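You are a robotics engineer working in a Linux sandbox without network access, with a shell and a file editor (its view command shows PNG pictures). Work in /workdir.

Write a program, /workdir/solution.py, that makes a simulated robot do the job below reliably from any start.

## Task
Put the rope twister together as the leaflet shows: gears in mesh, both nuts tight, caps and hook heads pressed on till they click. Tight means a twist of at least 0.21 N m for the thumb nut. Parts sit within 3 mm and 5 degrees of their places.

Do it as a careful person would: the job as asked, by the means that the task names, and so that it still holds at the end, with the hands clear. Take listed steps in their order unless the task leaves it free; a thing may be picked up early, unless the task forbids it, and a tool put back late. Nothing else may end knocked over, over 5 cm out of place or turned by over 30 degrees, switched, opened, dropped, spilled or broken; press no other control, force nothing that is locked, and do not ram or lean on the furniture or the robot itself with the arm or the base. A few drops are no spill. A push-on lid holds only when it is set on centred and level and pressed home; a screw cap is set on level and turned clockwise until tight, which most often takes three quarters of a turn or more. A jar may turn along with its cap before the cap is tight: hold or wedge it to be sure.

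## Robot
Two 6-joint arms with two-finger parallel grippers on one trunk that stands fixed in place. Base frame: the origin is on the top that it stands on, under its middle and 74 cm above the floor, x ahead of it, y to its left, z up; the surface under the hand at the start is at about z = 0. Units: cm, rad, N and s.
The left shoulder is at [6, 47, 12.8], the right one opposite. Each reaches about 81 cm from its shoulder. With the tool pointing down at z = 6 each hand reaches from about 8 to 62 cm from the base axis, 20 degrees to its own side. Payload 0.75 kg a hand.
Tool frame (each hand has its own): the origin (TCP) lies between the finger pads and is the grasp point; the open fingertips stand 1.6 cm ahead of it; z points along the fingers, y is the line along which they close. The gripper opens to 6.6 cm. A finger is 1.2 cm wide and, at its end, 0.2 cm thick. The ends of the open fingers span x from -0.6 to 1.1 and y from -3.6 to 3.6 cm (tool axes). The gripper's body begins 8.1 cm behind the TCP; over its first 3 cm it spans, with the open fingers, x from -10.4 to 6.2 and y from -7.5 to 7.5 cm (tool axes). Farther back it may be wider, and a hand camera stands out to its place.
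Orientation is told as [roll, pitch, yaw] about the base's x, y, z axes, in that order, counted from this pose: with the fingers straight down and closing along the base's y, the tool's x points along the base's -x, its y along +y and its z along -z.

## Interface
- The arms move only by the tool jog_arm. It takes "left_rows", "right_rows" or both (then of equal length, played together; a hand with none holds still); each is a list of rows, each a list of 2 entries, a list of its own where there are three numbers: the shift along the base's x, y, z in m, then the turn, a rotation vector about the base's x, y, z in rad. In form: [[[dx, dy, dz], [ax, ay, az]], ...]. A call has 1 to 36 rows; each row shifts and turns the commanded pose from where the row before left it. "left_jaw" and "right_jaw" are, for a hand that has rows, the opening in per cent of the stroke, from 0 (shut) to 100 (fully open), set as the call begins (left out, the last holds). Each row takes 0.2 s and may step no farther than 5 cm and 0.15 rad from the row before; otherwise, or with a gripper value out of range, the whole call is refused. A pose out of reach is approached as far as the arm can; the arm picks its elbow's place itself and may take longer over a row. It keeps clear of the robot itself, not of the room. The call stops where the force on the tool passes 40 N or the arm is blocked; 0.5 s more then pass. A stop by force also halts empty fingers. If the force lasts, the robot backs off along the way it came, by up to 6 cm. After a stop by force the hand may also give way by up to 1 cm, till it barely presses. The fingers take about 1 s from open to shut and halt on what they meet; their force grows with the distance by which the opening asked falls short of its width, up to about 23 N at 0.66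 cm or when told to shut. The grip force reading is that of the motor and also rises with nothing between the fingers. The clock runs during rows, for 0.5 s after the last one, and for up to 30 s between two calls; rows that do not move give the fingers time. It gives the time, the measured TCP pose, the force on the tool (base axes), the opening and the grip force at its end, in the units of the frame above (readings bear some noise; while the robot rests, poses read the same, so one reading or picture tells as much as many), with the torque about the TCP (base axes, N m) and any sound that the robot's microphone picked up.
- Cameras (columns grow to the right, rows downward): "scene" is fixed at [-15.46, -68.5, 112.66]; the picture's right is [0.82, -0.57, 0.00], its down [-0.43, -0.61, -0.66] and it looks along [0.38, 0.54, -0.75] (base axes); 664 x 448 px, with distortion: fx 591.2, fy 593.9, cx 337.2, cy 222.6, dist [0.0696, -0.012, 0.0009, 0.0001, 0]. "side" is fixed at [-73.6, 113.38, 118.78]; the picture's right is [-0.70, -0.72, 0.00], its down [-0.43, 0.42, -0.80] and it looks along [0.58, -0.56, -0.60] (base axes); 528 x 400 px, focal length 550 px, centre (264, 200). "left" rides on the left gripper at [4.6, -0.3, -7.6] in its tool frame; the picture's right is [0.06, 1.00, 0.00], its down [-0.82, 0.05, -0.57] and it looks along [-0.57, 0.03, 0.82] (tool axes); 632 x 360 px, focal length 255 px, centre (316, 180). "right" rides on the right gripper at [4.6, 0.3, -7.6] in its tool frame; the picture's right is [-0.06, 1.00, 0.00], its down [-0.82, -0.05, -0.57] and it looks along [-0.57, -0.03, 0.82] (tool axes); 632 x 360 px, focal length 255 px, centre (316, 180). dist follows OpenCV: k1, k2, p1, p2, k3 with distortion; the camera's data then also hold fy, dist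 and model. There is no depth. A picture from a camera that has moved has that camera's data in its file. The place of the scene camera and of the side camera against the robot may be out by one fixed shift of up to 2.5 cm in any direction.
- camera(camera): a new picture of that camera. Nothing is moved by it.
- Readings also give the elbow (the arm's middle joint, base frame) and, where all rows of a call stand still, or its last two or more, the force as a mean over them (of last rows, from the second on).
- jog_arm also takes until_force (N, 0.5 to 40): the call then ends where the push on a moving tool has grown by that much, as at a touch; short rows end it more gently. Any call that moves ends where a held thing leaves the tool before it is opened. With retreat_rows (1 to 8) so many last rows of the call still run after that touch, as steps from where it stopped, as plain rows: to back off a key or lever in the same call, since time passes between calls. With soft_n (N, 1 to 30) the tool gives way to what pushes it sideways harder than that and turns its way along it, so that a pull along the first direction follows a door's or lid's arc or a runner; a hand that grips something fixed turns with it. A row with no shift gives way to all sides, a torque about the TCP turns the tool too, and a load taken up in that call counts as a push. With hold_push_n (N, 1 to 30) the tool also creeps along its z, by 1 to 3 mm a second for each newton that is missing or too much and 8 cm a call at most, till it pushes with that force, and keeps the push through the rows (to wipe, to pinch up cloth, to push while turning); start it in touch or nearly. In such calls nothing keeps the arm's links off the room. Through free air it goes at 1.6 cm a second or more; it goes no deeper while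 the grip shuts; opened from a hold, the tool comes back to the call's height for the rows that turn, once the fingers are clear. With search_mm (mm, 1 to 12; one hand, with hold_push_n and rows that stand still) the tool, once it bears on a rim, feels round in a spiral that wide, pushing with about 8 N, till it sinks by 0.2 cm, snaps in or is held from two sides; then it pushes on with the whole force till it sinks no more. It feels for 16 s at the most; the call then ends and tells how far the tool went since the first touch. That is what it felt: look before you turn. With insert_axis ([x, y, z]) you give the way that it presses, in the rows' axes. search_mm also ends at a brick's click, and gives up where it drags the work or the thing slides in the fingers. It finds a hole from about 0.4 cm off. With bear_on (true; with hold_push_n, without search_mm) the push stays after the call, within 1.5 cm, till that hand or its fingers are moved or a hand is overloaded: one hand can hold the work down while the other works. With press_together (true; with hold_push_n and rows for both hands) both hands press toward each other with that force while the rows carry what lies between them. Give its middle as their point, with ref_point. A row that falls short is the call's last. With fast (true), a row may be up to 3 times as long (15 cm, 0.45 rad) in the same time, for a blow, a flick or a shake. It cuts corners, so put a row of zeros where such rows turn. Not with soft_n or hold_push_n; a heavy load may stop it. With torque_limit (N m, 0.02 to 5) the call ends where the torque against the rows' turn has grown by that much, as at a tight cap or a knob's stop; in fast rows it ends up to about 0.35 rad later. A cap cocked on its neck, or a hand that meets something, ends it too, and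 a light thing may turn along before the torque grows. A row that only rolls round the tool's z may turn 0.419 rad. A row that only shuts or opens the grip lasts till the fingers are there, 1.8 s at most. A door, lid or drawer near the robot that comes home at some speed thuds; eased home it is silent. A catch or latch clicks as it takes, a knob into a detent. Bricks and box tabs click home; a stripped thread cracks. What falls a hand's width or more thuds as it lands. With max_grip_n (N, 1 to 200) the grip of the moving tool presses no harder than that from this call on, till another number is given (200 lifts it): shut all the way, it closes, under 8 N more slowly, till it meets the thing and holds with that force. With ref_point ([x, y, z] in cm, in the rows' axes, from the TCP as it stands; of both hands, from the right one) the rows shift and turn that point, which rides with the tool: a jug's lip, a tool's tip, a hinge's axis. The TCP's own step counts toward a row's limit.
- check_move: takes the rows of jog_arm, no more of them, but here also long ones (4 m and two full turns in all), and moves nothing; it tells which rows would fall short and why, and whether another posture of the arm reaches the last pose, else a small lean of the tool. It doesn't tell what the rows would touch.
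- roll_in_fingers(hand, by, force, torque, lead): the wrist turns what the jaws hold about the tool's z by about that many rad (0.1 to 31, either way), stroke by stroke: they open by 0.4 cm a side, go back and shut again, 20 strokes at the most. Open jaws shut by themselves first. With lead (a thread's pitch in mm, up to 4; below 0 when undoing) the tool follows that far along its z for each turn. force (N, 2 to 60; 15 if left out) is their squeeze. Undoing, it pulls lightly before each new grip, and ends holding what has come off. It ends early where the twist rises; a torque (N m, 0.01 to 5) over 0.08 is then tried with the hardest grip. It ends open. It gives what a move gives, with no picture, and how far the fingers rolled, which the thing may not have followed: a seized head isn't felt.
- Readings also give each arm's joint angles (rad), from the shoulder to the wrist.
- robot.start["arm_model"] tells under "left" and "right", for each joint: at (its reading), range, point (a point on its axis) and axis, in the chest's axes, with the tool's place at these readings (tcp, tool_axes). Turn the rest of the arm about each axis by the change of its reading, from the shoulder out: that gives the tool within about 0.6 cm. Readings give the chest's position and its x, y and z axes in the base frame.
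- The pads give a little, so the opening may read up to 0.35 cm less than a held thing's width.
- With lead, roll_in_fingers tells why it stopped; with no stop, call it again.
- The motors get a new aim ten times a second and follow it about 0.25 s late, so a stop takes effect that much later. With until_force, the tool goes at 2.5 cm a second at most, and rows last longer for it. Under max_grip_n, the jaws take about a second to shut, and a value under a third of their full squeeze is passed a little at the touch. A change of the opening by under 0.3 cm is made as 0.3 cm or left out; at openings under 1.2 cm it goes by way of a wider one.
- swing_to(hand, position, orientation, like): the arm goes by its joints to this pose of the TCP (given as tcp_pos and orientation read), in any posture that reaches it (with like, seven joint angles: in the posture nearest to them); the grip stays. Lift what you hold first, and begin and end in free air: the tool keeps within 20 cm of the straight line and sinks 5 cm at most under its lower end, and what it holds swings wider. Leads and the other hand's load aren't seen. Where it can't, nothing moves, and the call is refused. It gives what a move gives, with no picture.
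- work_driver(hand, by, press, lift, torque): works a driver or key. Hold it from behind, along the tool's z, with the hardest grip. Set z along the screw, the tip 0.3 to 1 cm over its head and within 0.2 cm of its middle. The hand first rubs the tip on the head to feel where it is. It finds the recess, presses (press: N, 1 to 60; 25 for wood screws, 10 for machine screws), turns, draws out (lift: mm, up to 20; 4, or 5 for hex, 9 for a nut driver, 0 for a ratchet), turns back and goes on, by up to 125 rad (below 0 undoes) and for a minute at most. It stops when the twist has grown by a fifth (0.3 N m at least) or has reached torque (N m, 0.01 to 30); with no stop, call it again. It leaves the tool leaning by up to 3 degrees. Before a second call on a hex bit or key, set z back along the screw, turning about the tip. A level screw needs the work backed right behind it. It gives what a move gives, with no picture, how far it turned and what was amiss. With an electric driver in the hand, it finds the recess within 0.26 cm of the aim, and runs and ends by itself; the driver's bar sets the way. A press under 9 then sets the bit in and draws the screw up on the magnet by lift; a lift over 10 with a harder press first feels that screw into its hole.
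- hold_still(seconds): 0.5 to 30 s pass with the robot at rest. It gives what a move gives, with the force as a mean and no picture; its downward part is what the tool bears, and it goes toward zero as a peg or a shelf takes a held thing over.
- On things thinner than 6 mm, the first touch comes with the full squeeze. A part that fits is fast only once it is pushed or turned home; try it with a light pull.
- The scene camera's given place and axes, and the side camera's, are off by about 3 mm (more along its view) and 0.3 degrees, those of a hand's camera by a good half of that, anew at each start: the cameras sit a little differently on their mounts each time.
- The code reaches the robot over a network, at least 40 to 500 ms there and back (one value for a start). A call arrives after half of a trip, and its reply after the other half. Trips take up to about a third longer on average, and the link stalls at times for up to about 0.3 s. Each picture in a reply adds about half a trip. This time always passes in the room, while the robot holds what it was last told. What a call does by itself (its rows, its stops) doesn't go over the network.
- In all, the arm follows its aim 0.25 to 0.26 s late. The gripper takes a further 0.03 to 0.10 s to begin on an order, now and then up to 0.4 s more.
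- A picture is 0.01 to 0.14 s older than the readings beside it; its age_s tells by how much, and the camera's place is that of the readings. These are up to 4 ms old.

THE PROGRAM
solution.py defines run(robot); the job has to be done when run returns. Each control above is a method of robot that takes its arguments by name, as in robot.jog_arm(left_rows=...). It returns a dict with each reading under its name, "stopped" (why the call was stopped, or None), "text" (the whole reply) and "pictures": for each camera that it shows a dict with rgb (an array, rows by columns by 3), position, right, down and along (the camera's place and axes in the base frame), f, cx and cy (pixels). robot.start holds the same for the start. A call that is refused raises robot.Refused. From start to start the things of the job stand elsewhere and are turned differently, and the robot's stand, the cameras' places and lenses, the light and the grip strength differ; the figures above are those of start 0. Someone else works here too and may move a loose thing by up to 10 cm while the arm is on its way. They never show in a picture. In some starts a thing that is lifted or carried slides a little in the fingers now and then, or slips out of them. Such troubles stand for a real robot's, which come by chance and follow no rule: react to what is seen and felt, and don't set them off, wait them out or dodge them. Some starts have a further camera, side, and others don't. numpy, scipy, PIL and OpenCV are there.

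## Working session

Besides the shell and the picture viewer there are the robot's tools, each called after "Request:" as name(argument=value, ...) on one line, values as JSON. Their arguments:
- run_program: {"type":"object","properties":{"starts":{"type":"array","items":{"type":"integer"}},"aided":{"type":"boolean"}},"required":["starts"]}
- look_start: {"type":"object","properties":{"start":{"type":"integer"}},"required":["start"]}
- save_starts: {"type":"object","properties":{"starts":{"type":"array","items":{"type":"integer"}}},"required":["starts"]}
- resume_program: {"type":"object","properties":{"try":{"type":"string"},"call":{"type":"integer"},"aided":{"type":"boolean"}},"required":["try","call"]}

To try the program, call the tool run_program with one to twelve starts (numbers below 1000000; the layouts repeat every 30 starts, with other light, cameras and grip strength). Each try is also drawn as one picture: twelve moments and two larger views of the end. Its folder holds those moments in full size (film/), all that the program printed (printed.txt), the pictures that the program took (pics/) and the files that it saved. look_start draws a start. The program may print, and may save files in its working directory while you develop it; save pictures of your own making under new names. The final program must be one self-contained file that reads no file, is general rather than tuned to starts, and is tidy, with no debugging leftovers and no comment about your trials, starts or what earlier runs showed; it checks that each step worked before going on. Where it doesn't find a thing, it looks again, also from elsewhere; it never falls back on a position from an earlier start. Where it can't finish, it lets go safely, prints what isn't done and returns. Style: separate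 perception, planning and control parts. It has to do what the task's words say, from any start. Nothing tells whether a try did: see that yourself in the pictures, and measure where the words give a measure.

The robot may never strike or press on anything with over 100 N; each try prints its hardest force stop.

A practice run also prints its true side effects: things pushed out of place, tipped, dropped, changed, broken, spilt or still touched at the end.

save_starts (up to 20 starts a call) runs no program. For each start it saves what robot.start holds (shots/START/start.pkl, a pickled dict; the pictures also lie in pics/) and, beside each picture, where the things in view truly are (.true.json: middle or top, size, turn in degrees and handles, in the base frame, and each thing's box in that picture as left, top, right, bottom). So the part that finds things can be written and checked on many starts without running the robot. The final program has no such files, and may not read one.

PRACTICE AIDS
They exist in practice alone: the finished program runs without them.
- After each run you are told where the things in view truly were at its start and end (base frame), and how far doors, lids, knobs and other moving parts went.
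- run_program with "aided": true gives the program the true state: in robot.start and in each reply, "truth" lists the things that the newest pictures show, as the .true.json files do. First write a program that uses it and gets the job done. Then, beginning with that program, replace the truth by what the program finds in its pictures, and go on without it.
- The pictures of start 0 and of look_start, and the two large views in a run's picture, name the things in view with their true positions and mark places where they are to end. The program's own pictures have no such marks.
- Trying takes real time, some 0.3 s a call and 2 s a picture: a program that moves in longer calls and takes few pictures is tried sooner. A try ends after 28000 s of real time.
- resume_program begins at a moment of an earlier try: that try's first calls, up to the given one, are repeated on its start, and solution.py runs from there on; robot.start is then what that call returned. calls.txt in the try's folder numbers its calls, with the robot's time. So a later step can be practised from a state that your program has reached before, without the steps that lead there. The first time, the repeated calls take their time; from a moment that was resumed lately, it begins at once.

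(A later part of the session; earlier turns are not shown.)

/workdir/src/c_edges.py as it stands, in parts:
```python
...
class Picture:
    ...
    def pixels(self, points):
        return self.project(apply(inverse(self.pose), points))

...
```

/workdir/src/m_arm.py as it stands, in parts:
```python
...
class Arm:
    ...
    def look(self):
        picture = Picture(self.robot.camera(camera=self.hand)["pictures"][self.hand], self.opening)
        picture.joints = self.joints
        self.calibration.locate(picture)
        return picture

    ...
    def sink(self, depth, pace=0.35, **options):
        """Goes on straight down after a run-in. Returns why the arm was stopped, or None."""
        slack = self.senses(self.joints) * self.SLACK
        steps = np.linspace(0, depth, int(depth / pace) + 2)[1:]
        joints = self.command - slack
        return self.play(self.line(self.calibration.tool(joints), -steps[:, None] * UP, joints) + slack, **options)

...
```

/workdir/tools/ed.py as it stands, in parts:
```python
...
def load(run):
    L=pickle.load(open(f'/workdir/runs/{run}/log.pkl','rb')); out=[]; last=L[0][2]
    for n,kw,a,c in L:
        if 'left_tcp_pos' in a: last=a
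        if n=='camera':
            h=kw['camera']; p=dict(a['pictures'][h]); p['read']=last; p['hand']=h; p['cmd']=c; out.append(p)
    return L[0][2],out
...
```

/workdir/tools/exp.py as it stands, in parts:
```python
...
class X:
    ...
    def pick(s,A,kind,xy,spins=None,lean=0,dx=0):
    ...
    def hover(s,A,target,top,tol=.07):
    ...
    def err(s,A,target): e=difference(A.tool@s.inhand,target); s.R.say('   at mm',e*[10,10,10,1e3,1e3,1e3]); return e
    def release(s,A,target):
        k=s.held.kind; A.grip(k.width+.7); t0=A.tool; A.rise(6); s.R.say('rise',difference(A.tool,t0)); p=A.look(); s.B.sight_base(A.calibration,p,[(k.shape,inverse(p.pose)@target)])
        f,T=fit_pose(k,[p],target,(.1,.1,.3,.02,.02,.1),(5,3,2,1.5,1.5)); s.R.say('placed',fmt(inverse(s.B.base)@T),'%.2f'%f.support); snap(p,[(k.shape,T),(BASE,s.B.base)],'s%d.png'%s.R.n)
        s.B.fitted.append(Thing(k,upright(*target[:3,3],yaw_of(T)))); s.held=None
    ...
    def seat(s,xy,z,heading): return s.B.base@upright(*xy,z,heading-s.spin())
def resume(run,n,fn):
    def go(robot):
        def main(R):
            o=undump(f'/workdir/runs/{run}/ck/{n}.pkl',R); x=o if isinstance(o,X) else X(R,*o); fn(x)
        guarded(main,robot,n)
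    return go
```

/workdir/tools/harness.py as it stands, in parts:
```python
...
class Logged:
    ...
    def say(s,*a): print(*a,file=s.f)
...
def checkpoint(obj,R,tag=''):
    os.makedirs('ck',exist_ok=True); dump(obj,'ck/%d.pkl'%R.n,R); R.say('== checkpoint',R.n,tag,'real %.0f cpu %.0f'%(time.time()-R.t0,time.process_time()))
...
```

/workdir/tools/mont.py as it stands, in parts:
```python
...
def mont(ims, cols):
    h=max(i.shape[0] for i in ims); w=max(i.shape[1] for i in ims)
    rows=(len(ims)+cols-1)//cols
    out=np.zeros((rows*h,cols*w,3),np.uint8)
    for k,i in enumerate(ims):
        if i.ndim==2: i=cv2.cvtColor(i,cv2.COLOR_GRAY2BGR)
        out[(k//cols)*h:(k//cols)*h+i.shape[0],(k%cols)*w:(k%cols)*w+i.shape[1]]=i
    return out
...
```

```bash
cd /workdir; cat src/d_arm_model.py src/e_bench.py src/h_plan.py src/m_arm.py
```

```text
# ======================================================================================
# Perception: where the hands truly are
# ======================================================================================

class Chain:
    """An arm's nominal kinematics, in the terms of its motor readings."""

    UPRIGHT, FOLDED = 1.375, 3.337

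    def __init__(self, start, hand):
        model = start["arm_model"][hand]
        self.used = [i for i, axis in enumerate(model["axis"]) if any(axis)]
        chest = pose(np.array(start["chest axes"]).T, start["chest position"])
        self.zero = np.array(model["at"])[self.used]
        self.limits = np.array(model["range"])[self.used]
        self.points = apply(chest, np.array(model["point"])[self.used])
        self.axes = unit(np.array(model["axis"])[self.used] @ chest[:3, :3].T)
        self.end = chest @ pose(Rotation.from_matrix(np.array(model["tool_axes"]).T).as_matrix(), model["tcp"])
        self.shoulder = self.points[1]
        self.upper_arm, self.forearm = norm(self.points[2] - self.points[1]), norm(self.points[4] - self.points[2])
        self.hand_length = norm(self.end[:3, 3] - self.points[4])

    def links(self, joints):
        """The tool's pose, and a point on each joint's axis with its direction."""
        rotation, shift = np.eye(3), np.zeros(3)
        points, axes = np.empty((6, 3)), np.empty((6, 3))
        for i, angle in enumerate(joints - self.zero):
            points[i], axes[i] = rotation @ self.points[i] + shift, rotation @ self.axes[i]
            rotation = rotation @ turn(self.axes[i] * angle)
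            shift = points[i] - rotation @ self.points[i]
        return pose(rotation, shift) @ self.end, points, axes

    def tool(self, joints):
        return self.links(joints)[0]

    def motion(self, joints):
        """The tool's shift and turn per unit turn of each joint."""
        tool, points, axes = self.links(joints)
        return np.vstack([np.cross(axes, tool[:3, 3] - points).T, axes.T])

    def solve(self, goal, joints, forward=None):
        """The joints near the given ones that put the tool at the goal, or None."""
        joints = np.array(joints, float)
        for _ in range(40):
            error = difference(goal, (forward or self.tool)(joints))
            if np.abs(error * (1, 1, 1, 20, 20, 20)).max() < 1e-3:
                return joints
            step = np.linalg.lstsq(self.motion(joints), error, rcond=1e-4)[0]
            joints += step * min(1, 0.4 / np.abs(step).max())
        return None

    def posture(self, goal):
        """The joints that put the tool at the goal with the elbow up, or None."""
        wrist = goal[:3, 3] - self.hand_length * goal[:3, 2] - self.shoulder
        if norm(wrist) > self.upper_arm + self.forearm - 0.6:
            return None
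        spans = self.upper_arm, self.forearm, norm(wrist)
        elbow = np.arccos(np.clip((spans[0] ** 2 + spans[1] ** 2 - spans[2] ** 2) / (2 * spans[0] * spans[1]), -1, 1))
        rise = np.arctan2(wrist[2], norm(wrist[:2])) + np.arcsin(spans[1] * np.sin(elbow) / spans[2])
        heading = np.sign(self.axes[0, 2]) * np.arctan2(wrist[1], wrist[0])
        joints = np.array([heading, self.UPRIGHT - rise, self.FOLDED - elbow, 0, 0, 0])
        straight, _, axes = self.links(joints)
        bend = np.cross(axes[4], straight[:3, 2])
        along, down, aside = np.array([straight[:3, 2], bend, np.cross(axes[3], bend)]) @ goal[:3, 2]
        joints[3:5] = np.arctan2(aside, down), np.arctan2(np.hypot(aside, down), along)
        unrolled, _, axes = self.links(joints)
        joints[5] = turn_vector(goal[:3, :3] @ unrolled[:3, :3].T) @ axes[5]
        return joints

    def read(self, reply, hand):
        """The joints that agree best with the read joints and the read tool pose."""
        joints = np.array(reply[hand + "_joint angles"])[self.used]
        told = pose(Rotation.from_euler("xyz", reply[hand + "_orientation"]).as_matrix() @ FINGERS_DOWN,
                    reply[hand + "_tcp_pos"])
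        trust = np.repeat([100, 2000], 3)
        rows = np.vstack([self.motion(joints) * trust[:, None], 1600 * np.eye(6)])
        errors = np.r_[difference(told, self.tool(joints)) * trust, np.zeros(6)]
        return joints + np.linalg.lstsq(rows, errors, rcond=None)[0]

    def loads(self, joints):
        """The weight's torque on each joint, roughly, and that of a weight on the camera's side."""
        tool, points, axes = self.links(joints)
        centres = np.vstack([points[0], (points[1:5] + points[2:6]) / 2, tool[:3, 3] - 13 * tool[:3, 2]])
        masses = np.array([0, 0.8, 0.9, 0.5, 0.3, 0.6])
        borne = np.cumsum(masses[::-1])[::-1]
        levers = np.cumsum((masses[:, None] * centres)[::-1], axis=0)[::-1] - borne[:, None] * points
        return (0.1 * (axes[:, 1] * levers[:, 0] - axes[:, 0] * levers[:, 1]),
                axes[:, 1] * tool[0, 0] - axes[:, 0] * tool[1, 0])


class Calibration:
    """Maps an arm's motor readings to the true pose of its tool and its camera."""

    OFFSETS, SAG, SIDE_SAG, GAIN, STAND, MOUNT = (slice(6 * i, 6 * i + 6) for i in range(6))
    LENS = slice(36, 40)
    SPREAD = np.r_[0.002, 0.015, 0.02, 0.06, 0.02, 0.03, np.full(6, 0.003), np.full(6, 0.002), np.full(6, 0.005),
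                   3, 3, 0.15, 0.004, 0.004, 0.1, 0.03, 0.03, 0.05, 0.002, 0.002, 0.002, 1.5, 0.7, 0.7, 0.003]
    SCATTER = np.r_[0.015, 0.015, 0.015, 0.001, 0.001, 0.001]
    BATCH = 7

    def __init__(self, chain, hand):
        self.chain, self.hand = chain, hand
        self.expected = np.zeros(len(self.SPREAD))
        self.x = self.expected.copy()
        self.information = np.diag(self.SPREAD ** -2)
        self.sightings, self.count = [], 0

    def mount(self, x=None):
        return NOMINAL_MOUNT[self.hand] @ nudge((self.x if x is None else x)[self.MOUNT])

    def tool(self, joints, x=None, loads=None):
        x = self.x if x is None else x
        weight, side = self.chain.loads(joints) if loads is None else loads
        bent = (joints + x[self.OFFSETS] + x[self.SAG] * weight + x[self.SIDE_SAG] * side
                + x[self.GAIN] * (joints - self.chain.zero))
        foot = upright(*self.chain.shoulder[:2])
        return foot @ nudge(x[self.STAND]) @ inverse(foot) @ self.chain.tool(bent)

    def solve(self, goal):
        """The joints, with the elbow up and within their limits, that put the true tool at the goal, or None."""
        joints = self.chain.posture(goal)
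        joints = None if joints is None else self.chain.solve(goal, joints, self.tool)
        if joints is None or np.any(joints < self.chain.limits[:, 0] + 0.08) \
                or np.any(joints > self.chain.limits[:, 1] - 0.08):
            return None
        return joints

    def locate(self, picture):
        """Gives a picture the pose, lens and finger mask that this calibration predicts."""
        picture.pose = self.tool(picture.joints) @ self.mount()
        picture.lens = picture.given_lens + self.x[self.LENS]
        picture.cover_fingers(self.mount())

    def learn_mount(self, pictures):
        """Finds the camera's seat on the hand from the fingers' edges."""
        views = [(p, Fingers(p.opening), lambda x: inverse(NOMINAL_MOUNT[self.hand] @ nudge(x)), ()) for p in pictures]
        for picture in pictures:
            picture.open = np.ones_like(picture.open)
        fit = fit_edges(views, np.zeros(6), (0.17, 0.17, 0.25, 0.003, 0.003, 0.003), (16, 12, 8, 4, 2, 1.5))
        self.expected[self.MOUNT] = self.x[self.MOUNT] = fit.x
        return fit.support > 0.6

    def add_sighting(self, picture, matches, base, to_camera):
        """Learns from what a picture of the base says about the camera's pose and lens."""
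        errors, slopes = jacobian(
            lambda v: matches.misfit(picture, nudge(v) @ to_camera, picture.lens + v[6:]), np.zeros(10))
        root = np.sqrt(matches.weights / (1 + (errors / PIXEL_NOISE) ** 2)) / (3 * PIXEL_NOISE)
        square = np.linalg.qr(np.c_[slopes, errors] * root[:, None], mode="r")[:10]
        blur = square[:, :6] * self.SCATTER
        square = np.linalg.solve(np.linalg.cholesky(np.eye(10) + blur @ blur.T), square)
        self.sightings.append((picture.joints, self.chain.loads(picture.joints), base @ inverse(to_camera),
                               picture.lens - picture.given_lens, square))
        self.count += 1
        for _ in range(2):
            information = self.refit()
        if self.count >= self.BATCH:
            self.expected, self.information, self.sightings = self.x.copy(), information, []

    def refit(self):
        """One step of the fit to the open sightings; the older ones are summed up in the expectation."""
        def misfit(x):
            mount, rows = self.mount(x), []
            for joints, loads, seen, lens, square in self.sightings:
                change = inverse(self.tool(joints, x, loads) @ mount) @ seen
                rows.append(square @ np.r_[change[:3, 3], cv2.Rodrigues(change[:3, :3])[0].ravel(),
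                                           x[self.LENS] - lens, 1])
            return np.concatenate(rows)
        errors, slopes = jacobian(misfit, self.x, 1e-4)
        trust = np.repeat(1 / (1 + np.sum(errors.reshape(-1, 10) ** 2, axis=1) / 60), 10)
        information = slopes.T @ (slopes * trust[:, None]) + self.information
        self.x = self.x - np.linalg.solve(
            information, slopes.T @ (trust * errors) + self.information @ (self.x - self.expected))
        return information


# ======================================================================================
# Perception: the base and the parts
# ======================================================================================

class Bench:
    """What is known of the table: the base, the loose parts and those that are fitted."""

    def __init__(self):
        self.base = None
        self.loose, self.fitted = [], []

    def blockers(self, picture, apart=None, base=True):
        to_camera = inverse(picture.pose)
        found = [(thing.kind.shape, to_camera @ thing.pose) for thing in self.fitted if thing is not apart]
        return found + [(BASE, to_camera @ self.base)] * base

    def find_base(self, calibration, picture):
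        """Searches a picture from straight above for the base."""
        middle = picture.on_level([picture.lens[1:3] - (0, 50)], BASE_TOP)[0]
        trials = [inverse(picture.pose) @ upright(*middle, yaw) @ upright(-2, 0)
                  for yaw in np.radians(np.arange(0, 360, 5))]
        fits = []
        for _, rough in sweep(picture, BASE, trials, 120, 4)[:6]:
            trials = [rough @ upright(0, 0, z, yaw) for z in (-1.5, 0, 1.5) for yaw in (-0.04, 0, 0.04)]
            fits.append(fit_base(picture, sweep(picture, BASE, trials, 8, 2)[0][1], 1.5, ()))
        fit, to_camera = max(fits, key=lambda found: found[0].support)
        if fit.support < 0.6:
            return False
        seen = picture.pose @ to_camera
        self.base = upright(*seen[:2, 3], BASE_TOP, yaw_of(seen))
        calibration.add_sighting(picture, fit.matches[0], self.base, to_camera)
        return True

    def sight_base(self, calibration, picture, held=()):
        """Corrects a picture's pose, and the calibration, by the base if the picture shows it."""
        to_camera = inverse(picture.pose) @ self.base
        blockers = self.blockers(picture, base=False) + list(held)
        if calibration.count < 4:
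            trials = [to_camera @ upright(0, 0, z, yaw) for z in (-1, 0, 1) for yaw in np.linspace(-0.06, 0.06, 5)]
            found, doubt = sweep(picture, BASE, trials, 40, 2, blockers), 1.0
        else:
            found, doubt = sweep(picture, BASE, [to_camera], 6, 1, blockers), 0.15
        if not found:
            return False
        fit, to_camera = fit_base(picture, found[0][1], doubt, blockers)
        if fit.support < 0.55 or fit.amount < 40:
            return False
        calibration.add_sighting(picture, fit.matches[0], self.base, to_camera)
        calibration.locate(picture)
        return True


def fit_base(picture, to_camera, doubt, blockers):
    reaches = (8, 6, 4, 3, 2, 1.5) if doubt > 0.5 else (3, 2, 1.5, 1.5)
    fit = fit_edges([(picture, BASE, lambda x: nudge(x) @ to_camera, blockers)], np.zeros(6),
                    np.repeat([doubt, doubt / 20], 3), reaches)
    return fit, nudge(fit.x) @ to_camera


def yaw_trials(kind):
    if not kind.period:
        return [0.0]
    return np.arange(0, kind.period, 0.2 / kind.shape.radius)


def fit_pose(kind, pictures, guess, spread, reaches, blockers=lambda picture: ()):
    """Refines a part's pose; the spread is that of its shift and turn in its own axes."""
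    views = [(p, kind.shape, lambda x, near=inverse(p.pose) @ guess: near @ nudge(x), blockers(p)) for p in pictures]
    fit = fit_edges(views, np.zeros(6), spread, reaches)
    return fit, guess @ nudge(fit.x)


def search_standing(kind, picture, guess, reach, yaws, blockers=lambda picture: ()):
    """The best fit of a part that stands at the guess's height, up to reach cm from it, or None."""
    scale = picture.lens[0] / norm(picture.pose[:3, 3] - guess[:3, 3])
    trials = [inverse(picture.pose) @ guess @ upright(0, 0, 0, yaw) for yaw in yaws]
    found = sweep(picture, kind.shape, trials, int(reach * scale) + 1, 1 + (reach * scale > 25), blockers(picture))
    fits = []
    for _, to_camera in found[:3]:
        seen = picture.pose @ to_camera
        foot = picture.on_level(picture.pixels([seen[:3, 3]]), guess[2, 3])[0]
        fits.append(fit_pose(kind, [picture], upright(*foot, yaw_of(seen)), (0.5, 0.5, 0.12, 0.004, 0.004, 0.15),
                             (4, 3, 2, 1.5, 1.5), blockers))
    return max(fits, key=lambda found: found[0].support, default=None)


# ======================================================================================
# Planning
# ======================================================================================

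GRIP_CENTRE = np.array([0.3, 0.0, 1.63])


def bearing(origin, point):
    return float(np.arctan2(point[1] - origin[1], point[0] - origin[0]))


def hand_pose(position, heading, lean=0.0, spin=0.0, aside=0.0):
    """The fingers point down, lean out along the heading and aside of it, and are spun about their axis."""
    return pose(turn(UP * heading) @ turn([aside, -lean, 0]) @ turn(UP * spin) @ FINGERS_DOWN, position)


def viewpoint(arm, target, distance, lean, spin, aside=0.0):
    """The tool's pose from which the camera has the target in the free upper part of its picture."""
    mount = arm.calibration.mount()
    rotation = hand_pose(np.zeros(3), bearing(arm.chain.shoulder, target), lean, spin, aside)[:3, :3]
    return pose(rotation, target - rotation @ apply(mount, distance * unit(np.array([0, -0.2, 1]))))


def raised(frame, height):
    return upright(0, 0, height) @ frame


def grip_pose(kind, spin, lean=0.0):
    """The tool's pose in the frame of the part that it grips."""
    rotation = hand_pose(np.zeros(3), spin, lean)[:3, :3]
    return pose(rotation, kind.grip + UP * 0.5 * abs(np.sin(lean)) - rotation @ GRIP_CENTRE)


def meshing_yaw(kind, place, centre_gear, wanted):
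    """The yaw nearest to the wanted one at which a gear at that place meshes with the centre gear."""
    towards = bearing(centre_gear.pose[:3, 3], place)
    ratio = kind.period / centre_gear.kind.period
    yaw = towards + np.pi + kind.period / 2 - ratio * (yaw_of(centre_gear.pose) - towards)
    return wanted + wrap(yaw - wanted, kind.period)


# ======================================================================================
# Control: one arm
# ======================================================================================

class Trouble(Exception):
    """A step did not work out."""


class Arm:
    """Moves one arm to true poses and takes its pictures.

    Friction leaves each joint short of its command by up to its slack. Fine moves therefore end
    with a run-in that turns every joint the same way each time, so that what remains repeats."""

    SLACK = np.array([0.004, 0.018, 0.010, 0.010, 0.007, 0.006])
    SWERVE = np.array([0.005, 0.006, 0.0, 0.014, 0.0, 0.012])
    RUN_IN = np.array([0.0, 0.2, 0.5, 0.9, 1.3, 1.7, 2.1])
    LIFTING = np.array([False, True, True, False, True, False])
    STROKE = 6.6

    def __init__(self, robot, hand):
        self.robot, self.hand = robot, hand
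        self.chain = Chain(robot.start, hand)
        self.calibration = Calibration(self.chain, hand)
        self.note(robot.start)
        self.command = self.joints

    def note(self, reply):
        self.reply = reply
        self.joints = self.chain.read(reply, self.hand)
        self.opening = reply[self.hand + "_opening"]
        return reply

    @property
    def tool(self):
        return self.calibration.tool(self.joints)

    def solve(self, goal):
        joints = self.calibration.solve(goal)
        if joints is None:
            raise Trouble(f"the {self.hand} arm cannot reach {np.round(goal[:3, 3])}")
        return joints

    def look(self):
        picture = Picture(self.robot.camera(camera=self.hand)["pictures"][self.hand], self.opening)
        picture.joints = self.joints
        self.calibration.locate(picture)
        return picture

    def play(self, path, opening=None, **options):
        """Commands the path's joints, one row each. Returns why the arm was stopped, or None."""
        if opening is not None:
            options[self.hand + "_jaw"] = float(np.clip(100 * opening / self.STROKE, 0, 100))
        for first in range(0, len(path), 36):
            tools = [self.chain.tool(joints) for joints in [self.command, *path[first:first + 36]]]
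            steps = [difference(after, before) for before, after in zip(tools, tools[1:])]
            options[self.hand + "_rows"] = [[(step[:3] / 100).tolist(), step[3:].tolist()] for step in steps]
            stopped = self.note(self.robot.jog_arm(**options))["stopped"]
            self.command = self.joints if stopped else path[first:first + 36][-1]
            if stopped:
                return stopped
        return None

    def paced(self, waypoints, pace):
        """Rows through the waypoints, no longer than the pace, that start and end gently."""
        corners = np.array([self.command, *waypoints])
        share = np.linspace(0, 1, 9)[1:, None]
        fine = np.vstack([corners[:1]] + [a + share * (b - a) for a, b in zip(corners, corners[1:])])
        tools = [self.chain.tool(joints) for joints in fine]
        steps = np.array([difference(after, before) for before, after in zip(tools, tools[1:])])
        lengths = np.maximum(np.linalg.norm(steps[:, :3], axis=1), 32 * np.linalg.norm(steps[:, 3:], axis=1))
        run = np.r_[0, np.cumsum(lengths + 1e-9)]
        count = int(run[-1] / pace) + 2
        rate = np.r_[0.5, np.ones(count - 1), 0.5]
        at = np.cumsum(rate) / rate.sum() * run[-1]
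        return list(np.stack([np.interp(at, run, column) for column in fine.T], axis=1))

    def travel(self, goals, pace=4.0, opening=None):
        """Goes through the poses, to within a centimetre or so."""
        waypoints = [self.solve(goal) for goal in goals]
        if self.play(self.paced(waypoints, pace), opening):
            raise Trouble(f"the {self.hand} arm was stopped on its way")
        self.command = np.clip(self.command, self.joints - 1.5 * self.SLACK, self.joints + 1.5 * self.SLACK)

    def senses(self, joints):
        """The way each joint turns in a run-in: as when the tool sinks, and so that sideways moves cancel."""
        motion = self.chain.motion(joints)
        senses = np.where(self.LIFTING, np.sign(np.linalg.lstsq(motion, np.r_[-UP, 0, 0, 0], rcond=1e-3)[0]), 1)
        senses[3] = -1 if motion[:3, 0] @ motion[:3, 3] > 0 else 1
        return senses

    def line(self, start, offsets, joints):
        """The joints for the tool's pose moved by each offset in turn; they stay where it is out of reach."""
        path = [joints]
        for offset in offsets:
            found = self.chain.solve(upright(*offset) @ start, path[-1], self.calibration.tool)
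            path.append(path[-1] if found is None else found)
        return np.array(path[1:])

    def run_in(self, goal, opening=None):
        joints = self.solve(goal)
        senses = self.senses(joints)
        path = self.line(goal, self.RUN_IN[:, None] * UP, joints)
        path -= senses * self.SWERVE * np.clip(2 * self.RUN_IN / self.RUN_IN[-1] - 0.6, 0, 1)[:, None]
        back = self.paced([path[-1] - senses * self.SLACK], 2.0)
        if self.play(back + list(path[::-1] + senses * self.SLACK), opening):
            raise Trouble(f"the {self.hand} arm was stopped near its goal")
        self.command = self.joints + senses * self.SLACK

    def miss(self, goal):
        error = difference(goal, self.tool)
        return max(norm(error[:2]), abs(error[2]) / 2, 6 * norm(error[3:]))

    def settle(self, goal, tolerance, opening=None):
        for _ in range(4):
            self.run_in(goal, opening)
            if self.miss(goal) < tolerance:
                return

    def sink(self, depth, pace=0.35, **options):
        """Goes on straight down after a run-in. Returns why the arm was stopped, or None."""
        slack = self.senses(self.joints) * self.SLACK
        steps = np.linspace(0, depth, int(depth / pace) + 2)[1:]
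        joints = self.command - slack
        return self.play(self.line(self.calibration.tool(joints), -steps[:, None] * UP, joints) + slack, **options)

    def rise(self, height, pace=1.2):
        """Goes straight up from where the tool is, first taking up the slack of the joints that reverse."""
        slack = -self.senses(self.joints) * self.SLACK * self.LIFTING
        steps = np.linspace(0, height, int(height / pace) + 2)
        if self.play(self.line(self.tool, steps[:, None] * UP, self.joints) + slack):
            raise Trouble(f"the {self.hand} arm was stopped as it rose")

    def grip(self, opening):
        self.play([self.command], opening)
```

```bash
cd /workdir; cat tools/core.py tools/harness.py tools/exp.py tools/last.sh tools/shapefit.py tools/mont.py; cat solution.py; ls runs
```

```text
import os; os.environ["OPENBLAS_NUM_THREADS"]="1"
import glob,pickle,sys
import numpy as np
np.set_printoptions(precision=3,suppress=True,linewidth=200)
for _f in sorted(glob.glob('/workdir/src/[a-z]_*.py')): exec(compile(open(_f).read(),_f,'exec'),globals())
from mont import mont
from ed import load,draw
import core, pickle, io, os, time, traceback, re, glob, json
from core import *
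class Logged:
    def __init__(s,robot,first=0):
        s.r=robot; s.start=robot.start; s.Refused=robot.Refused; s.n=first; s.f=open('log.txt','w',buffering=1); s.truth=robot.start.get('truth'); s.t0=time.time(); s.pics=[]
    def say(s,*a): print(*a,file=s.f)
    def __getattr__(s,name):
        fn=getattr(s.r,name)
        def call(**kw):
            s.n+=1
            try: a=fn(**kw)
            except s.Refused as e: s.say('#',s.n,name,'REFUSED',e); raise
            if a.get('truth'): s.truth=a['truth']
            s.last=a
            if name=='camera': return a
            h=kw.get('hand') or ('left' if 'left_rows' in kw else 'right' if 'right_rows' in kw else 'left')
            o={k:(round(v,2) if isinstance(v,float) else v) for k,v in kw.items() if not k.endswith('rows') and k!='hand'}
            extra=' | '.join(l for l in a['text'].split('\n') if l.strip() and not re.match(r'(left_|right_|t:|chest)',l) and 'joints allow' not in l)
            if name=='check_move': s.say('#',s.n,'check',extra[:300]); return a
            rows=kw.get(h+'_rows',[])
            s.say('#',s.n,'t%.0f'%a['t'],name[:4],h[0],len(rows),np.round(100*np.sum([r[0] for r in rows],0),2) if rows else '',o or '','->',a[h+'_tcp_pos'],'F',a[h+'_force'],'op',a[h+'_opening'],a['stopped'] or '',extra[:400])
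            return a
        return call
NAMED={k.name:k for k in KINDS}
def dump(obj,path,R):
    class P(pickle.Pickler):
        def persistent_id(s,o):
            if o is R: return 'robot'
            if isinstance(o,Kind): return o.name
    P(open(path,'wb')).dump(obj)
def undump(path,R=None):
    class U(pickle.Unpickler):
        def persistent_load(s,p): return R if p=='robot' else NAMED[p]
    return U(open(path,'rb')).load()
def checkpoint(obj,R,tag=''):
    os.makedirs('ck',exist_ok=True); dump(obj,'ck/%d.pkl'%R.n,R); R.say('== checkpoint',R.n,tag,'real %.0f cpu %.0f'%(time.time()-R.t0,time.process_time()))
def record_pictures(R):
    look=Arm.look; loc=Calibration.locate
    def look2(s):
        p=look(s); p.n=R.n; p.hand=s.hand; R.pics.append(dict(n=R.n,hand=s.hand,opening=p.opening,joints=p.joints,pose=p.pose,lens=p.lens,mount=s.calibration.mount())); p.rec=R.pics[-1]; return p
    def loc2(s,p):
        loc(s,p)
        if hasattr(p,'rec'): p.rec.update(pose=p.pose,lens=p.lens,mount=s.mount())
    Arm.look=look2; Calibration.locate=loc2
def guarded(fn,robot,first=0):
    cv2.setNumThreads(1)
    R=Logged(robot,first); record_pictures(R)
    try: fn(R)
    except Exception: R.say(traceback.format_exc()); print(traceback.format_exc()[-300:])
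    finally: pickle.dump(R.pics,open('pics.pkl','wb')); R.say('real %.0f cpu %.0f'%(time.time()-R.t0,time.process_time()))
def recorded(run):
    out={}
    L=pickle.load(open(f'/workdir/runs/{run}/pics.pkl','rb'))
    F=sorted([f for f in glob.glob(f'/workdir/runs/{run}/pics/*.png') if 'left' in f or 'right' in f],key=lambda f:int(f.split('/')[-1].split('_')[0]))
    for r,f in zip(L,F[len(F)-len(L):]): r['file']=f; out[r['n']]=r
    return out
def picture(run,r):
    if isinstance(r,int): r=recorded(run)[r]
    f=r['file']
    p=Picture(dict(rgb=cv2.imread(f)[...,::-1].copy(),f=255.,cx=316,cy=180,right=[1,0,0],down=[0,1,0],along=[0,0,1],position=[0,0,0]),r['opening'])
    p.pose,p.lens,p.joints,p.n,p.hand,p.mount=r['pose'],r['lens'],r['joints'],r['n'],r['hand'],r['mount']; p.cover_fingers(r['mount']); return p
def dots(im,p,S,T,col=(255,0,0),blockers=(),s=1):
    for u in visible_edges(p,S,inverse(p.pose)@T,blockers)[1]: cv2.circle(im,tuple(np.rint(((u+.5)*s-.5)*16).astype(int)),10,col,-1,cv2.LINE_AA,4)
def snap(p,items,name,s=2):
    im=cv2.resize(np.ascontiguousarray(p.rgb[...,::-1]),None,fx=s,fy=s,interpolation=cv2.INTER_CUBIC)
    for (S,T),c in zip(items,[(255,0,0),(0,0,255),(0,255,0),(255,0,255)]*9): dots(im,p,S,T,c,s=s)
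    cv2.imwrite(name,im)
from harness import *
TRUE={'centre gear':'centre gear','small gear':'small gear','crank gear':'crank gear','spacer':'plate spacer','horseshoe plate':'horseshoe plate','thumb nut':'thumb nut','axle cap':'axle cap','hook head':'hook head'}
def fmt(T): return '[%.2f %.2f %.2f] yaw %.1f tilt %.1f'%(*T[:3,3],np.degrees(yaw_of(T)),np.degrees(tilt_of(T)))
class X:
    def __init__(s,R,L,Q,B): s.R,s.L,s.Q,s.B=R,L,Q,B; s.held=None
    def up(s,A,z=11):
        T=A.tool
        if T[2,3]<z-1: A.rise(z-T[2,3],2)
    def pick(s,A,kind,xy,spins=None,lean=0,dx=0):
        R,B=s.R,s.B; s.up(A); head=bearing(A.chain.shoulder,xy)
        A.travel([hand_pose([*(np.array(xy)-polar(2,head)),11],head,lean)],opening=6.6); p=A.look(); B.sight_base(A.calibration,p)
        f,T=search_standing(kind,p,upright(*xy),3,yaw_trials(kind)); R.say('found',kind.name,fmt(T),'%.2f'%f.support)
        if spins is None: spin=head-yaw_of(T)
        else: spin=min(spins,key=lambda a:abs(wrap(yaw_of(T)+a-head)))
        G=grip_pose(kind,spin,lean)@upright(dx,0)
        h=(4.1 if kind is HOOK else 3.4 if kind is CRANK_GEAR else kind.shape.height)-kind.grip[2]+1.0
        A.travel([raised(T@G,h+2.5)],opening=kind.width+2); A.run_in(raised(T@G,h+.7)); p1=A.look(); B.sight_base(A.calibration,p1)
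        f,T=search_standing(kind,p1,upright(*T[:2,3],0,yaw_of(T)),.6,[0]); R.say('near',fmt(T),'%.2f'%f.support)
        A.settle(raised(T@G,h),0.12); A.sink((A.tool[2,3]-(T@G)[2,3])-.05,.6); R.say('miss',difference(T@G,A.tool)); p2=A.look()
        f,T2=fit_pose(kind,[p1,p2],T,(.3,.3,.2,.003,.003,.1),(3,2,1.5,1.5)); R.say('both',fmt(T2),'%.2f'%f.support); snap(p2,[(kind.shape,T2)],'s%d.png'%R.n)
        t0=A.tool; A.grip(0); s.inhand=inverse(A.tool)@T2; R.say('moved by grip',difference(A.tool,t0)); s.held=Thing(kind,T2); s.G=G
        s.up(A,12); s.check(A,A.look(),(.2,.2,.12,.02,.02,.06))
    def check(s,A,p,spread=(.1,.1,.05,.015,.015,.04)):
        k=s.held.kind; T0=A.tool@s.inhand
        f,T=fit_pose(k,[p],T0,spread,(8,5,3,2,1.5,1.5)); s.inhand=inverse(A.tool)@T
        s.R.say('in hand',difference(T,T0),'%.2f'%f.support,'tool frame',s.inhand[:3,3],'tilt',turn_vector(s.inhand[:3,:3]@turn(UP*-yaw_of(s.inhand@pose(FINGERS_DOWN,0*UP))*-1)@FINGERS_DOWN)); snap(p,[(k.shape,T),(BASE,s.B.base)],'s%d.png'%s.R.n)
    def hover(s,A,target,top,tol=.07):
        R,B=s.R,s.B; k=s.held.kind
        def goal(h): return raised(target,top+h)@inverse(s.inhand)
        A.travel([raised(goal(0),max(12-goal(0)[2,3],3.5))]); A.run_in(goal(1.6))
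        for i in range(5):
            p=A.look(); b=p.pose; ok=B.sight_base(A.calibration,p,[(k.shape,inverse(A.calibration.mount())@s.inhand)]); R.say('sight',ok,difference(p.pose,b)*[10,10,10,1e3,1e3,1e3])
            if i==0: s.check(A,p)
            e=difference(A.tool@s.inhand,raised(target,top+.5)); R.say('err mm',e*[10,10,10,1e3,1e3,1e3])
            if i and norm(e[:2])<tol: break
            A.run_in(goal(.5))
        return goal
    def err(s,A,target): e=difference(A.tool@s.inhand,target); s.R.say('   at mm',e*[10,10,10,1e3,1e3,1e3]); return e
    def release(s,A,target):
        k=s.held.kind; A.grip(k.width+.7); t0=A.tool; A.rise(6); s.R.say('rise',difference(A.tool,t0)); p=A.look(); s.B.sight_base(A.calibration,p,[(k.shape,inverse(p.pose)@target)])
        f,T=fit_pose(k,[p],target,(.1,.1,.3,.02,.02,.1),(5,3,2,1.5,1.5)); s.R.say('placed',fmt(inverse(s.B.base)@T),'%.2f'%f.support); snap(p,[(k.shape,T),(BASE,s.B.base)],'s%d.png'%s.R.n)
        s.B.fitted.append(Thing(k,upright(*target[:3,3],yaw_of(T)))); s.held=None
    def spin(s): return yaw_of(s.G@pose(FINGERS_DOWN,0*UP))
    def setdown(s,A,xy):
        k=s.held.kind; T=upright(*xy,0,bearing(A.chain.shoulder,xy)-s.spin()); g=T@inverse(s.inhand)
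        A.travel([raised(g,8)]); A.run_in(raised(g,2)); A.sink((A.tool@s.inhand)[2,3]+.3); s.err(A,T); A.grip(k.width+1.5); A.rise(6); s.held=None
    def park(s,A):
        s.up(A,14); A.travel([hand_pose([30,-36,22],0.4) if A.hand=='right' else hand_pose([28,40,22],-.2)])
    def seat(s,xy,z,heading): return s.B.base@upright(*xy,z,heading-s.spin())
def resume(run,n,fn):
    def go(robot):
        def main(R):
            o=undump(f'/workdir/runs/{run}/ck/{n}.pkl',R); x=o if isinstance(o,X) else X(R,*o); fn(x)
        guarded(main,robot,n)
    return go
#!/bin/bash
cd /workdir; d=$(ls -d runs/* | tail -1); echo $d; sed -E 's/ +/ /g; s/jog_ //' $d/log.txt | cut -c1-${1:-260}
from core import *
from scipy.optimize import minimize
def teeth(n,root,mid,tip,w0,w1,w2):
    one=np.array([[np.sqrt(root**2-w0**2),-w0],[mid,-w1],[tip,-w2],[tip,w2],[mid,w1],[np.sqrt(root**2-w0**2),w0]])
    return np.vstack([one@turn(UP*2*np.pi*k/n)[:2,:2].T for k in range(n)])
def lobes(r,a,b):
    t=np.linspace(0,2*np.pi,80,endpoint=False); return polar(r+a*np.cos(5*t)+b*np.cos(10*t),t)
def shoe(ri,ro,half):
    t=np.linspace(-half,half,90); return np.vstack([polar(ro,t),polar(ri,t[::-1])])
M={
'centre':(lambda p:Shape([Prism(teeth(18,*p[:6]),0,p[6],0),Drum(p[7],p[6],p[8],0,chamfer=p[10])],[(0,0,p[8],p[9])]),[3.1,3.6,3.95,.3,.24,.1,1.0,1.2,3.4,.43,.05],(43.3,28.7),range(39,43),18),
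'small':(lambda p:Shape([Prism(teeth(8,*p[:6]),0,p[6],0,spacing=.1),Drum(p[7],p[6],p[8],0,chamfer=p[9])]),[1.1,1.6,1.95,.22,.25,.07,1.0,.55,4.0,.08],(14.5,14.4),[27],8),
'crank':(lambda p:Shape([Prism(teeth(16,*p[:6]),0,p[6],0),Drum(p[7],p[6],p[8],0,chamfer=.05),Prism([[.8,-p[10]],[p[11],-p[10]],[p[11],p[10]],[.8,p[10]]],p[12],p[13],0),Drum(p[14],p[13],p[15],0,(p[16],0),chamfer=p[17])],[(0,0,p[8],p[9])]),[2.7,3.2,3.55,.3,.24,.1,1.0,1.15,3.4,.43,.7,4.25,2.6,3.3,.75,6.4,3.5,.25],(15.3,-5.4),range(51,55),1),
'shoe':(lambda p:Shape([Prism(shoe(*p[:3]),0,p[3],0,spacing=.25)],[(*polar(p[4],np.radians(a)),p[3],p[5] if a%120==0 else p[6]) for a in (-120,-60,0,60,120)]),[3.7,6.7,np.radians(136),1.0,5.2,.62,.45],(41.5,44.6),range(43,47),1),
'nut':(lambda p:Shape([Prism(lobes(*p[:3]),p[3],p[4],0,spacing=.12),Drum(p[5],0,p[3],0,rims=(True,False))],[(0,0,p[4],p[6])]),[1.35,.15,0,.5,1.8,.9,.39],(21.5,6.9),range(47,51),5),
'spacer':(lambda p:Shape([Drum(p[0],0,p[1],0)],[(0,0,p[1],p[2])]),[.9,1.3,.45],(14.9,22.3),range(31,35),0),
'hook':(lambda p:Shape([Drum(p[0],0,p[1],0,chamfer=p[2])]),[1.0,2.0,.05],(25.3,30.3),range(35,39),0),
'cap':(lambda p:Shape([Drum(p[0],0,p[1],0)]),[.9,1.4],(16.9,-16.6),range(55,59),0),
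}
def overlay(q,S,T,size=450,r=None,blockers=()):
    pts,px,nr,ft,sc=visible_edges(q,S,T,blockers); c=(px.min(0)+px.max(0))/2; r=r or np.ptp(px,axis=0).max()/2*1.15+3; s=size/2/r
    im=cv2.warpAffine(np.ascontiguousarray(q.rgb[...,::-1]),np.array([[s,0,size/2-s*c[0]],[0,s,size/2-s*c[1]]]),(size,size),flags=cv2.INTER_CUBIC)
    for u in (px-c)*s+size/2: cv2.circle(im,tuple(np.rint(u*16).astype(int)),14,(255,0,0),-1,cv2.LINE_AA,4)
    return im
if __name__=='__main__':
  P,W=pickle.load(open('/workdir/tmp/p5.pkl','rb')); ims=[]
  for name in sys.argv[1:]:
    mk,p,c,idx,sym=M[name]; p=np.array(p,float); S=mk(p); pics=[P[i] for i in idx]; q=pics[0]
    yaws=np.arange(0,2*np.pi/sym,0.12/S.radius) if sym else [0]
    T=q.pose@sweep(q,S,[inverse(q.pose)@upright(c[0]-.6,c[1]-.6,0,a) for a in yaws],60,1)[0][1]
    X=upright(*q.on_level(q.pixels([T[:3,3]]),0)[0,:2],0,yaw_of(T))
    Ts=[sweep(k,S,[inverse(k.pose)@X],12,1)[0][1] for k in pics]
    for it in range(5):
        for j,k in enumerate(pics):
            T0=Ts[j]; f=fit_edges([(k,S,lambda x:T0@nudge(x),())],np.zeros(6),[.3,.3,.03,.002,.002,.1],(3,2,1.5,1.5)); Ts[j]=T0@nudge(f.x)
        def cost(v):
            s=mk(v); t=0;n=0
            for k,T in zip(pics,Ts):
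                m=match(k,s,T,2); e=m.misfit(k,T); t+=np.sum(m.weights*np.exp(-e*e/1.0)); n+=m.expected.sum()
            return -t/n
        for i in range(len(p)):
            d=np.linspace(-1,1,7)*(.12 if it<2 else .05)*(.3 if name=='shoe' and i==2 else 1); cs=[cost(p+np.eye(len(p))[i]*e) for e in d]
            a=np.polyfit(d,cs,2)
            p[i]+=np.clip(-a[1]/2/a[0],d[0],d[-1]) if a[0]>0 else d[np.argmin(cs)]*.5
        S=mk(p)
    print(name,p,'%.2f'%cost(p),[(k.pose@T)[2,3].round(2) for k,T in zip(pics,Ts)])
    ims+=[overlay(pics[j],S,Ts[j],400) for j in ((0,2) if len(pics)>2 else (0,))]
  cv2.imwrite('/workdir/tmp/m.png',mont(ims,5))
import sys, cv2, numpy as np
def mont(ims, cols):
    h=max(i.shape[0] for i in ims); w=max(i.shape[1] for i in ims)
    rows=(len(ims)+cols-1)//cols
    out=np.zeros((rows*h,cols*w,3),np.uint8)
    for k,i in enumerate(ims):
        if i.ndim==2: i=cv2.cvtColor(i,cv2.COLOR_GRAY2BGR)
        out[(k//cols)*h:(k//cols)*h+i.shape[0],(k%cols)*w:(k%cols)*w+i.shape[1]]=i
    return out
if __name__=='__main__':
    out=sys.argv[1]; cols=int(sys.argv[2]); s=float(sys.argv[3])
    ims=[]
    for f in sys.argv[4:]:
        i=cv2.imread(f)
        if s!=1: i=cv2.resize(i,None,fx=s,fy=s,interpolation=cv2.INTER_CUBIC if s>1 else cv2.INTER_AREA)
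        cv2.putText(i,f[-28:],(3,12),0,0.4,(0,255,255),1)
        ims.append(i)
    cv2.imwrite(out,mont(ims,cols))
import sys; sys.path.insert(0,'/workdir/tools')
from exp import *
def main(x):
    L,Q,B,R=x.L,x.Q,x.B,x.R
    c=STUDS[0]; T=x.seat(c,2.3,np.arctan2(c[1],c[0])+np.pi+1.2)
    L.sink(.8); x.err(L,T)
    def roll(to,pace,**kw):
        n=int(abs(to-L.command[5])/pace)+1; c0=L.command.copy(); c1=c0.copy(); c1[5]=to
        st=L.play([c0+(c1-c0)*k/n for k in range(1,n+1)],**kw); R.say('J6',L.joints[5].round(3),'M',L.reply['left_moment'][2],'F',L.reply['left_force'],'op',L.opening,(L.tool[:3,3]-T[:3,3]).round(2),((L.command-L.joints)*1e3).round(),st or ''); return st
    def tr():
        L.look(); R.say([(t['name'][:5],t['centre'][2],t['yaw']) for t in R.truth if t['name'] in('centre gear','thumb nut') and t['centre'][2]>2])
    L.command=L.joints
    for i in range(9):
        st=roll(-2.8,.3 if i<5 else .15,torque_limit=.12)
        if st: break
        L.grip(4.3); roll(2.85,.4)
        g=L.solve(pose(hand_pose(0*UP,0,0,0)[:3,:3],T[:3,3]+UP*(2.1+max(.6-.11*i,0)))); g[5]=L.joints[5]
        L.play([L.command+.7*(g-L.joints)]); tr()
        L.grip(0)
    checkpoint(x,R)
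    for i in range(8): roll(L.command[5]-.03,.015)
    L.grip(4.3); x.release(L,T); checkpoint(x,R)
run=resume('015_start0',347,main)
003_start0
004_start0
005_start0
006_start1
006_start4
006_start9
007_start9
008_start0
009_start0
010_start0
011_start0
012_start0
013_start0
014_start0
015_start0
016_start0
017_start0
018_start0
```

View /workdir/start0/pics/000_scene.png

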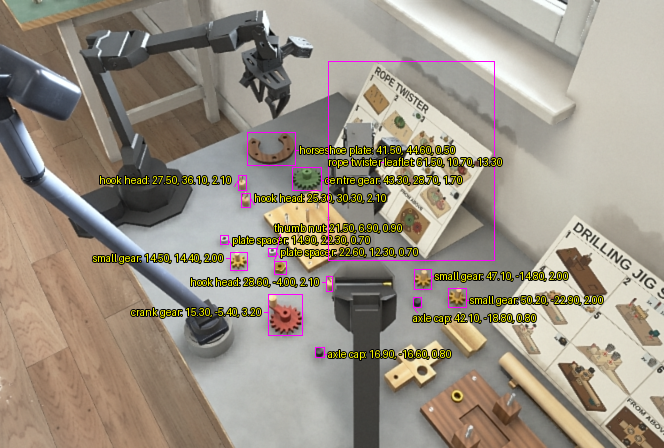

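```bash
cd /workdir; ls tmp pics runs/005_start0/pics | head -150 | tr '\n' ' '; python3 -c "
import json
for t in json.load(open('shots/0/pics/000_scene.true.json')) if True else []: print(t)
" 2>&1 | cut -c1-260 | head -40
```

```text
pics:  runs/005_start0/pics: 000_left.json 000_left.png 000_right.json 000_right.png 000_scene.json 000_scene.png 000_side.json 000_side.png 003_left.json 003_left.png 006_left.json 006_left.png 008_left.json 008_left.png 011_left.json 011_left.png 013_left.json 013_left.png 016_left.json 016_left.png 018_left.json 018_left.png 021_left.json 021_left.png 023_left.json 023_left.png 025_left.json 025_left.png 028_left.json 028_left.png 030_left.json 030_left.png 032_left.json 032_left.png 035_left.json 035_left.png 037_left.json 037_left.png 040_left.json 040_left.png 042_left.json 042_left.png 045_left.json 045_left.png 047_left.json 047_left.png 049_left.json 049_left.png 052_left.json 052_left.png 054_left.json 054_left.png 056_left.json 056_left.png 059_left.json 059_left.png 061_left.json 061_left.png 063_left.json 063_left.png 066_left.json 066_left.png 068_left.json 068_left.png 070_left.json 070_left.png 073_left.json 073_left.png 075_left.json 075_left.png 077_left.json 077_left.png 080_left.json 080_left.png 082_left.json 082_left.png 084_left.json 084_left.png 087_left.json 087_left.png 089_left.json 089_left.png 091_left.json 091_left.png 094_left.json 094_left.png 096_left.json 096_left.png 098_left.json 098_left.png 101_left.json 101_left.png 103_left.json 103_left.png 105_left.json 105_left.png 108_left.json 108_left.png 110_left.json 110_left.png 112_left.json 112_left.png 115_left.json 115_left.png 117_left.json 117_left.png 119_left.json 119_left.png 122_left.json 122_left.png 125_right.json 125_right.png 128_right.json 128_right.png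 130_right.json 130_right.png 132_right.json 132_right.png 135_right.json 135_right.png 137_right.json 137_right.png 139_right.json 139_right.png 141_right.json 141_right.png  tmp: ba.pkl ident.pkl m.png m2.png p5.pkl v.py time_s
things
```

```bash
cd /workdir; python3 -c "
import json
d=json.load(open('shots/0/pics/000_scene.true.json'))
for t in d['things']: print(t)
" 2>&1 | cut -c1-220 | head -40
cd tools; python3 - <<'E'
from core import *
P,W=pickle.load(open('/workdir/tmp/p5.pkl','rb'))
ims=[]
for i in range(35,39):
    q=P[i]; 
    for c in ((25.3,30.3,2),(27.5,36.1,2)):
        u=q.pixels([np.array(c)-[.6,.6,0]])[0]; r=45; s=4
        ims.append(cv2.warpAffine(np.ascontiguousarray(q.rgb[...,::-1]),np.array([[s,0,180-s*u[0]],[0,s,180-s*u[1]]]),(360,360),flags=cv2.INTER_CUBIC))
cv2.imwrite('/workdir/tmp/m.png',mont(ims,4))
E
```

```text
{'name': 'centre gear', 'centre': [43.3, 28.7, 1.7], 'size': [7.9, 7.8, 3.4], 'yaw': -22.0, 'tilt': 0, 'foot_top_z': [0.0, 3.4], 'box': [292, 167, 321, 190]}
{'name': 'crank gear', 'centre': [15.3, -5.4, 3.2], 'size': [7.8, 7.1, 6.4], 'yaw': 108.0, 'tilt': 0, 'foot_top_z': [0.0, 6.4], 'box': [268, 294, 302, 335]}
{'name': 'horseshoe plate', 'centre': [41.5, 44.6, 0.5], 'size': [11.5, 13.4, 1.0], 'yaw': 70.0, 'tilt': 0, 'foot_top_z': [0.0, 1.0], 'box': [247, 132, 295, 165]}
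{'name': 'small gear', 'centre': [14.5, 14.4, 2.0], 'size': [3.9, 3.9, 4.0], 'yaw': -165.0, 'tilt': 0, 'foot_top_z': [0.0, 4.0], 'box': [230, 252, 247, 270]}
{'name': 'small gear', 'centre': [50.2, -22.9, 2.0], 'size': [3.9, 3.9, 4.0], 'yaw': 91.0, 'tilt': 0, 'foot_top_z': [0.0, 4.0], 'box': [448, 288, 466, 307]}
{'name': 'small gear', 'centre': [47.1, -14.8, 2.0], 'size': [3.9, 3.9, 4.0], 'yaw': -169.0, 'tilt': 0, 'foot_top_z': [0.0, 4.0], 'box': [414, 269, 431, 289]}
{'name': 'plate spacer', 'centre': [14.9, 22.3, 0.7], 'size': [1.8, 1.8, 1.3], 'yaw': 126.0, 'tilt': 0, 'foot_top_z': [0.0, 1.3], 'box': [220, 235, 228, 244]}
{'name': 'plate spacer', 'centre': [22.6, 12.3, 0.7], 'size': [1.8, 1.8, 1.3], 'yaw': -148.0, 'tilt': 0, 'foot_top_z': [0.0, 1.3], 'box': [268, 248, 276, 256]}
{'name': 'hook head', 'centre': [27.5, 36.1, 2.1], 'size': [2.0, 2.0, 4.1], 'yaw': 37.0, 'tilt': 0, 'foot_top_z': [0.0, 4.1], 'box': [238, 175, 246, 190]}
{'name': 'hook head', 'centre': [28.6, -4.0, 2.1], 'size': [2.0, 2.0, 4.1], 'yaw': 110.0, 'tilt': 0, 'foot_top_z': [0.0, 4.1], 'box': [326, 276, 332, 291]}
{'name': 'hook head', 'centre': [25.3, 30.3, 2.1], 'size': [2.0, 2.0, 4.1], 'yaw': -17.0, 'tilt': 0, 'foot_top_z': [0.0, 4.1], 'box': [241, 193, 250, 207]}
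{'name': 'thumb nut', 'centre': [21.5, 6.9, 0.9], 'size': [2.9, 2.9, 1.8], 'yaw': -101.0, 'tilt': 0, 'foot_top_z': [0.0, 1.8], 'box': [274, 261, 286, 274]}
{'name': 'axle cap', 'centre': [16.9, -16.6, 0.8], 'size': [1.8, 1.8, 1.6], 'yaw': 61.0, 'tilt': 0, 'foot_top_z': [0.0, 1.6], 'box': [315, 347, 324, 357]}
{'name': 'thumb nut', 'centre': [39.8, -10.7, 0.9], 'size': [2.9, 2.9, 1.8], 'yaw': 122.0, 'tilt': 0, 'foot_top_z': [0.0, 1.8]}
{'name': 'axle cap', 'centre': [42.1, -18.8, 0.8], 'size': [1.8, 1.8, 1.6], 'yaw': -101.0, 'tilt': 0, 'foot_top_z': [0.0, 1.6], 'box': [413, 297, 421, 307]}
{'name': 'rope twister leaflet', 'centre': [61.5, 10.7, 13.3], 'size': [42.0, 19.3, 26.5], 'yaw': -90.0, 'tilt': 0, 'foot_top_z': [0.0, 26.5], 'box': [328, 61, 494, 260]}
```

View /workdir/tmp/m.png

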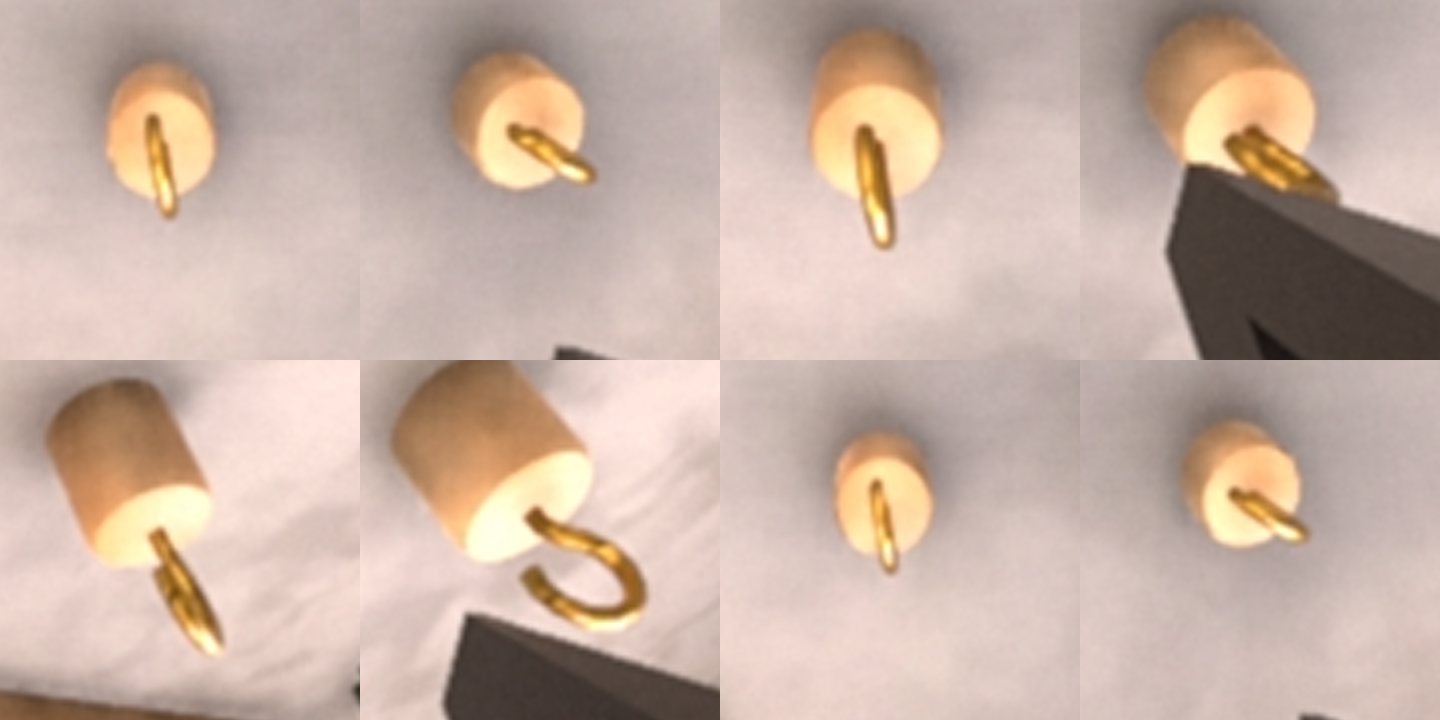

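```bash
cd /workdir; cat > solution.py <<'E'
import sys; sys.path.insert(0,'/workdir/tools')
from exp import *
def main(x):
    L,Q,B,R=x.L,x.Q,x.B,x.R
    for xy,c in (((25.3,30.3),SHORT_PINS[1]),((27.5,36.1),SHORT_PINS[0])):
        x.pick(L,HOOK,xy)
        T=x.seat(c,2.6,np.arctan2(c[1],c[0])+np.pi if c[0]>0 else 0.3)
        x.hover(L,T,1.5)
        for i in range(9):
            st=L.sink(.5 if i else 1.2); x.err(L,T); L.look(); R.say([(t['name'][:5],t['centre'],t['tilt']) for t in R.truth if t['name'] in('hook head',) and t['centre'][2]>4])
            if st or 'snap' in L.reply['text']: break
        x.release(L,T); checkpoint(x,R)
run=resume('016_start0',379,main)
E
```

```text
(no output)
```

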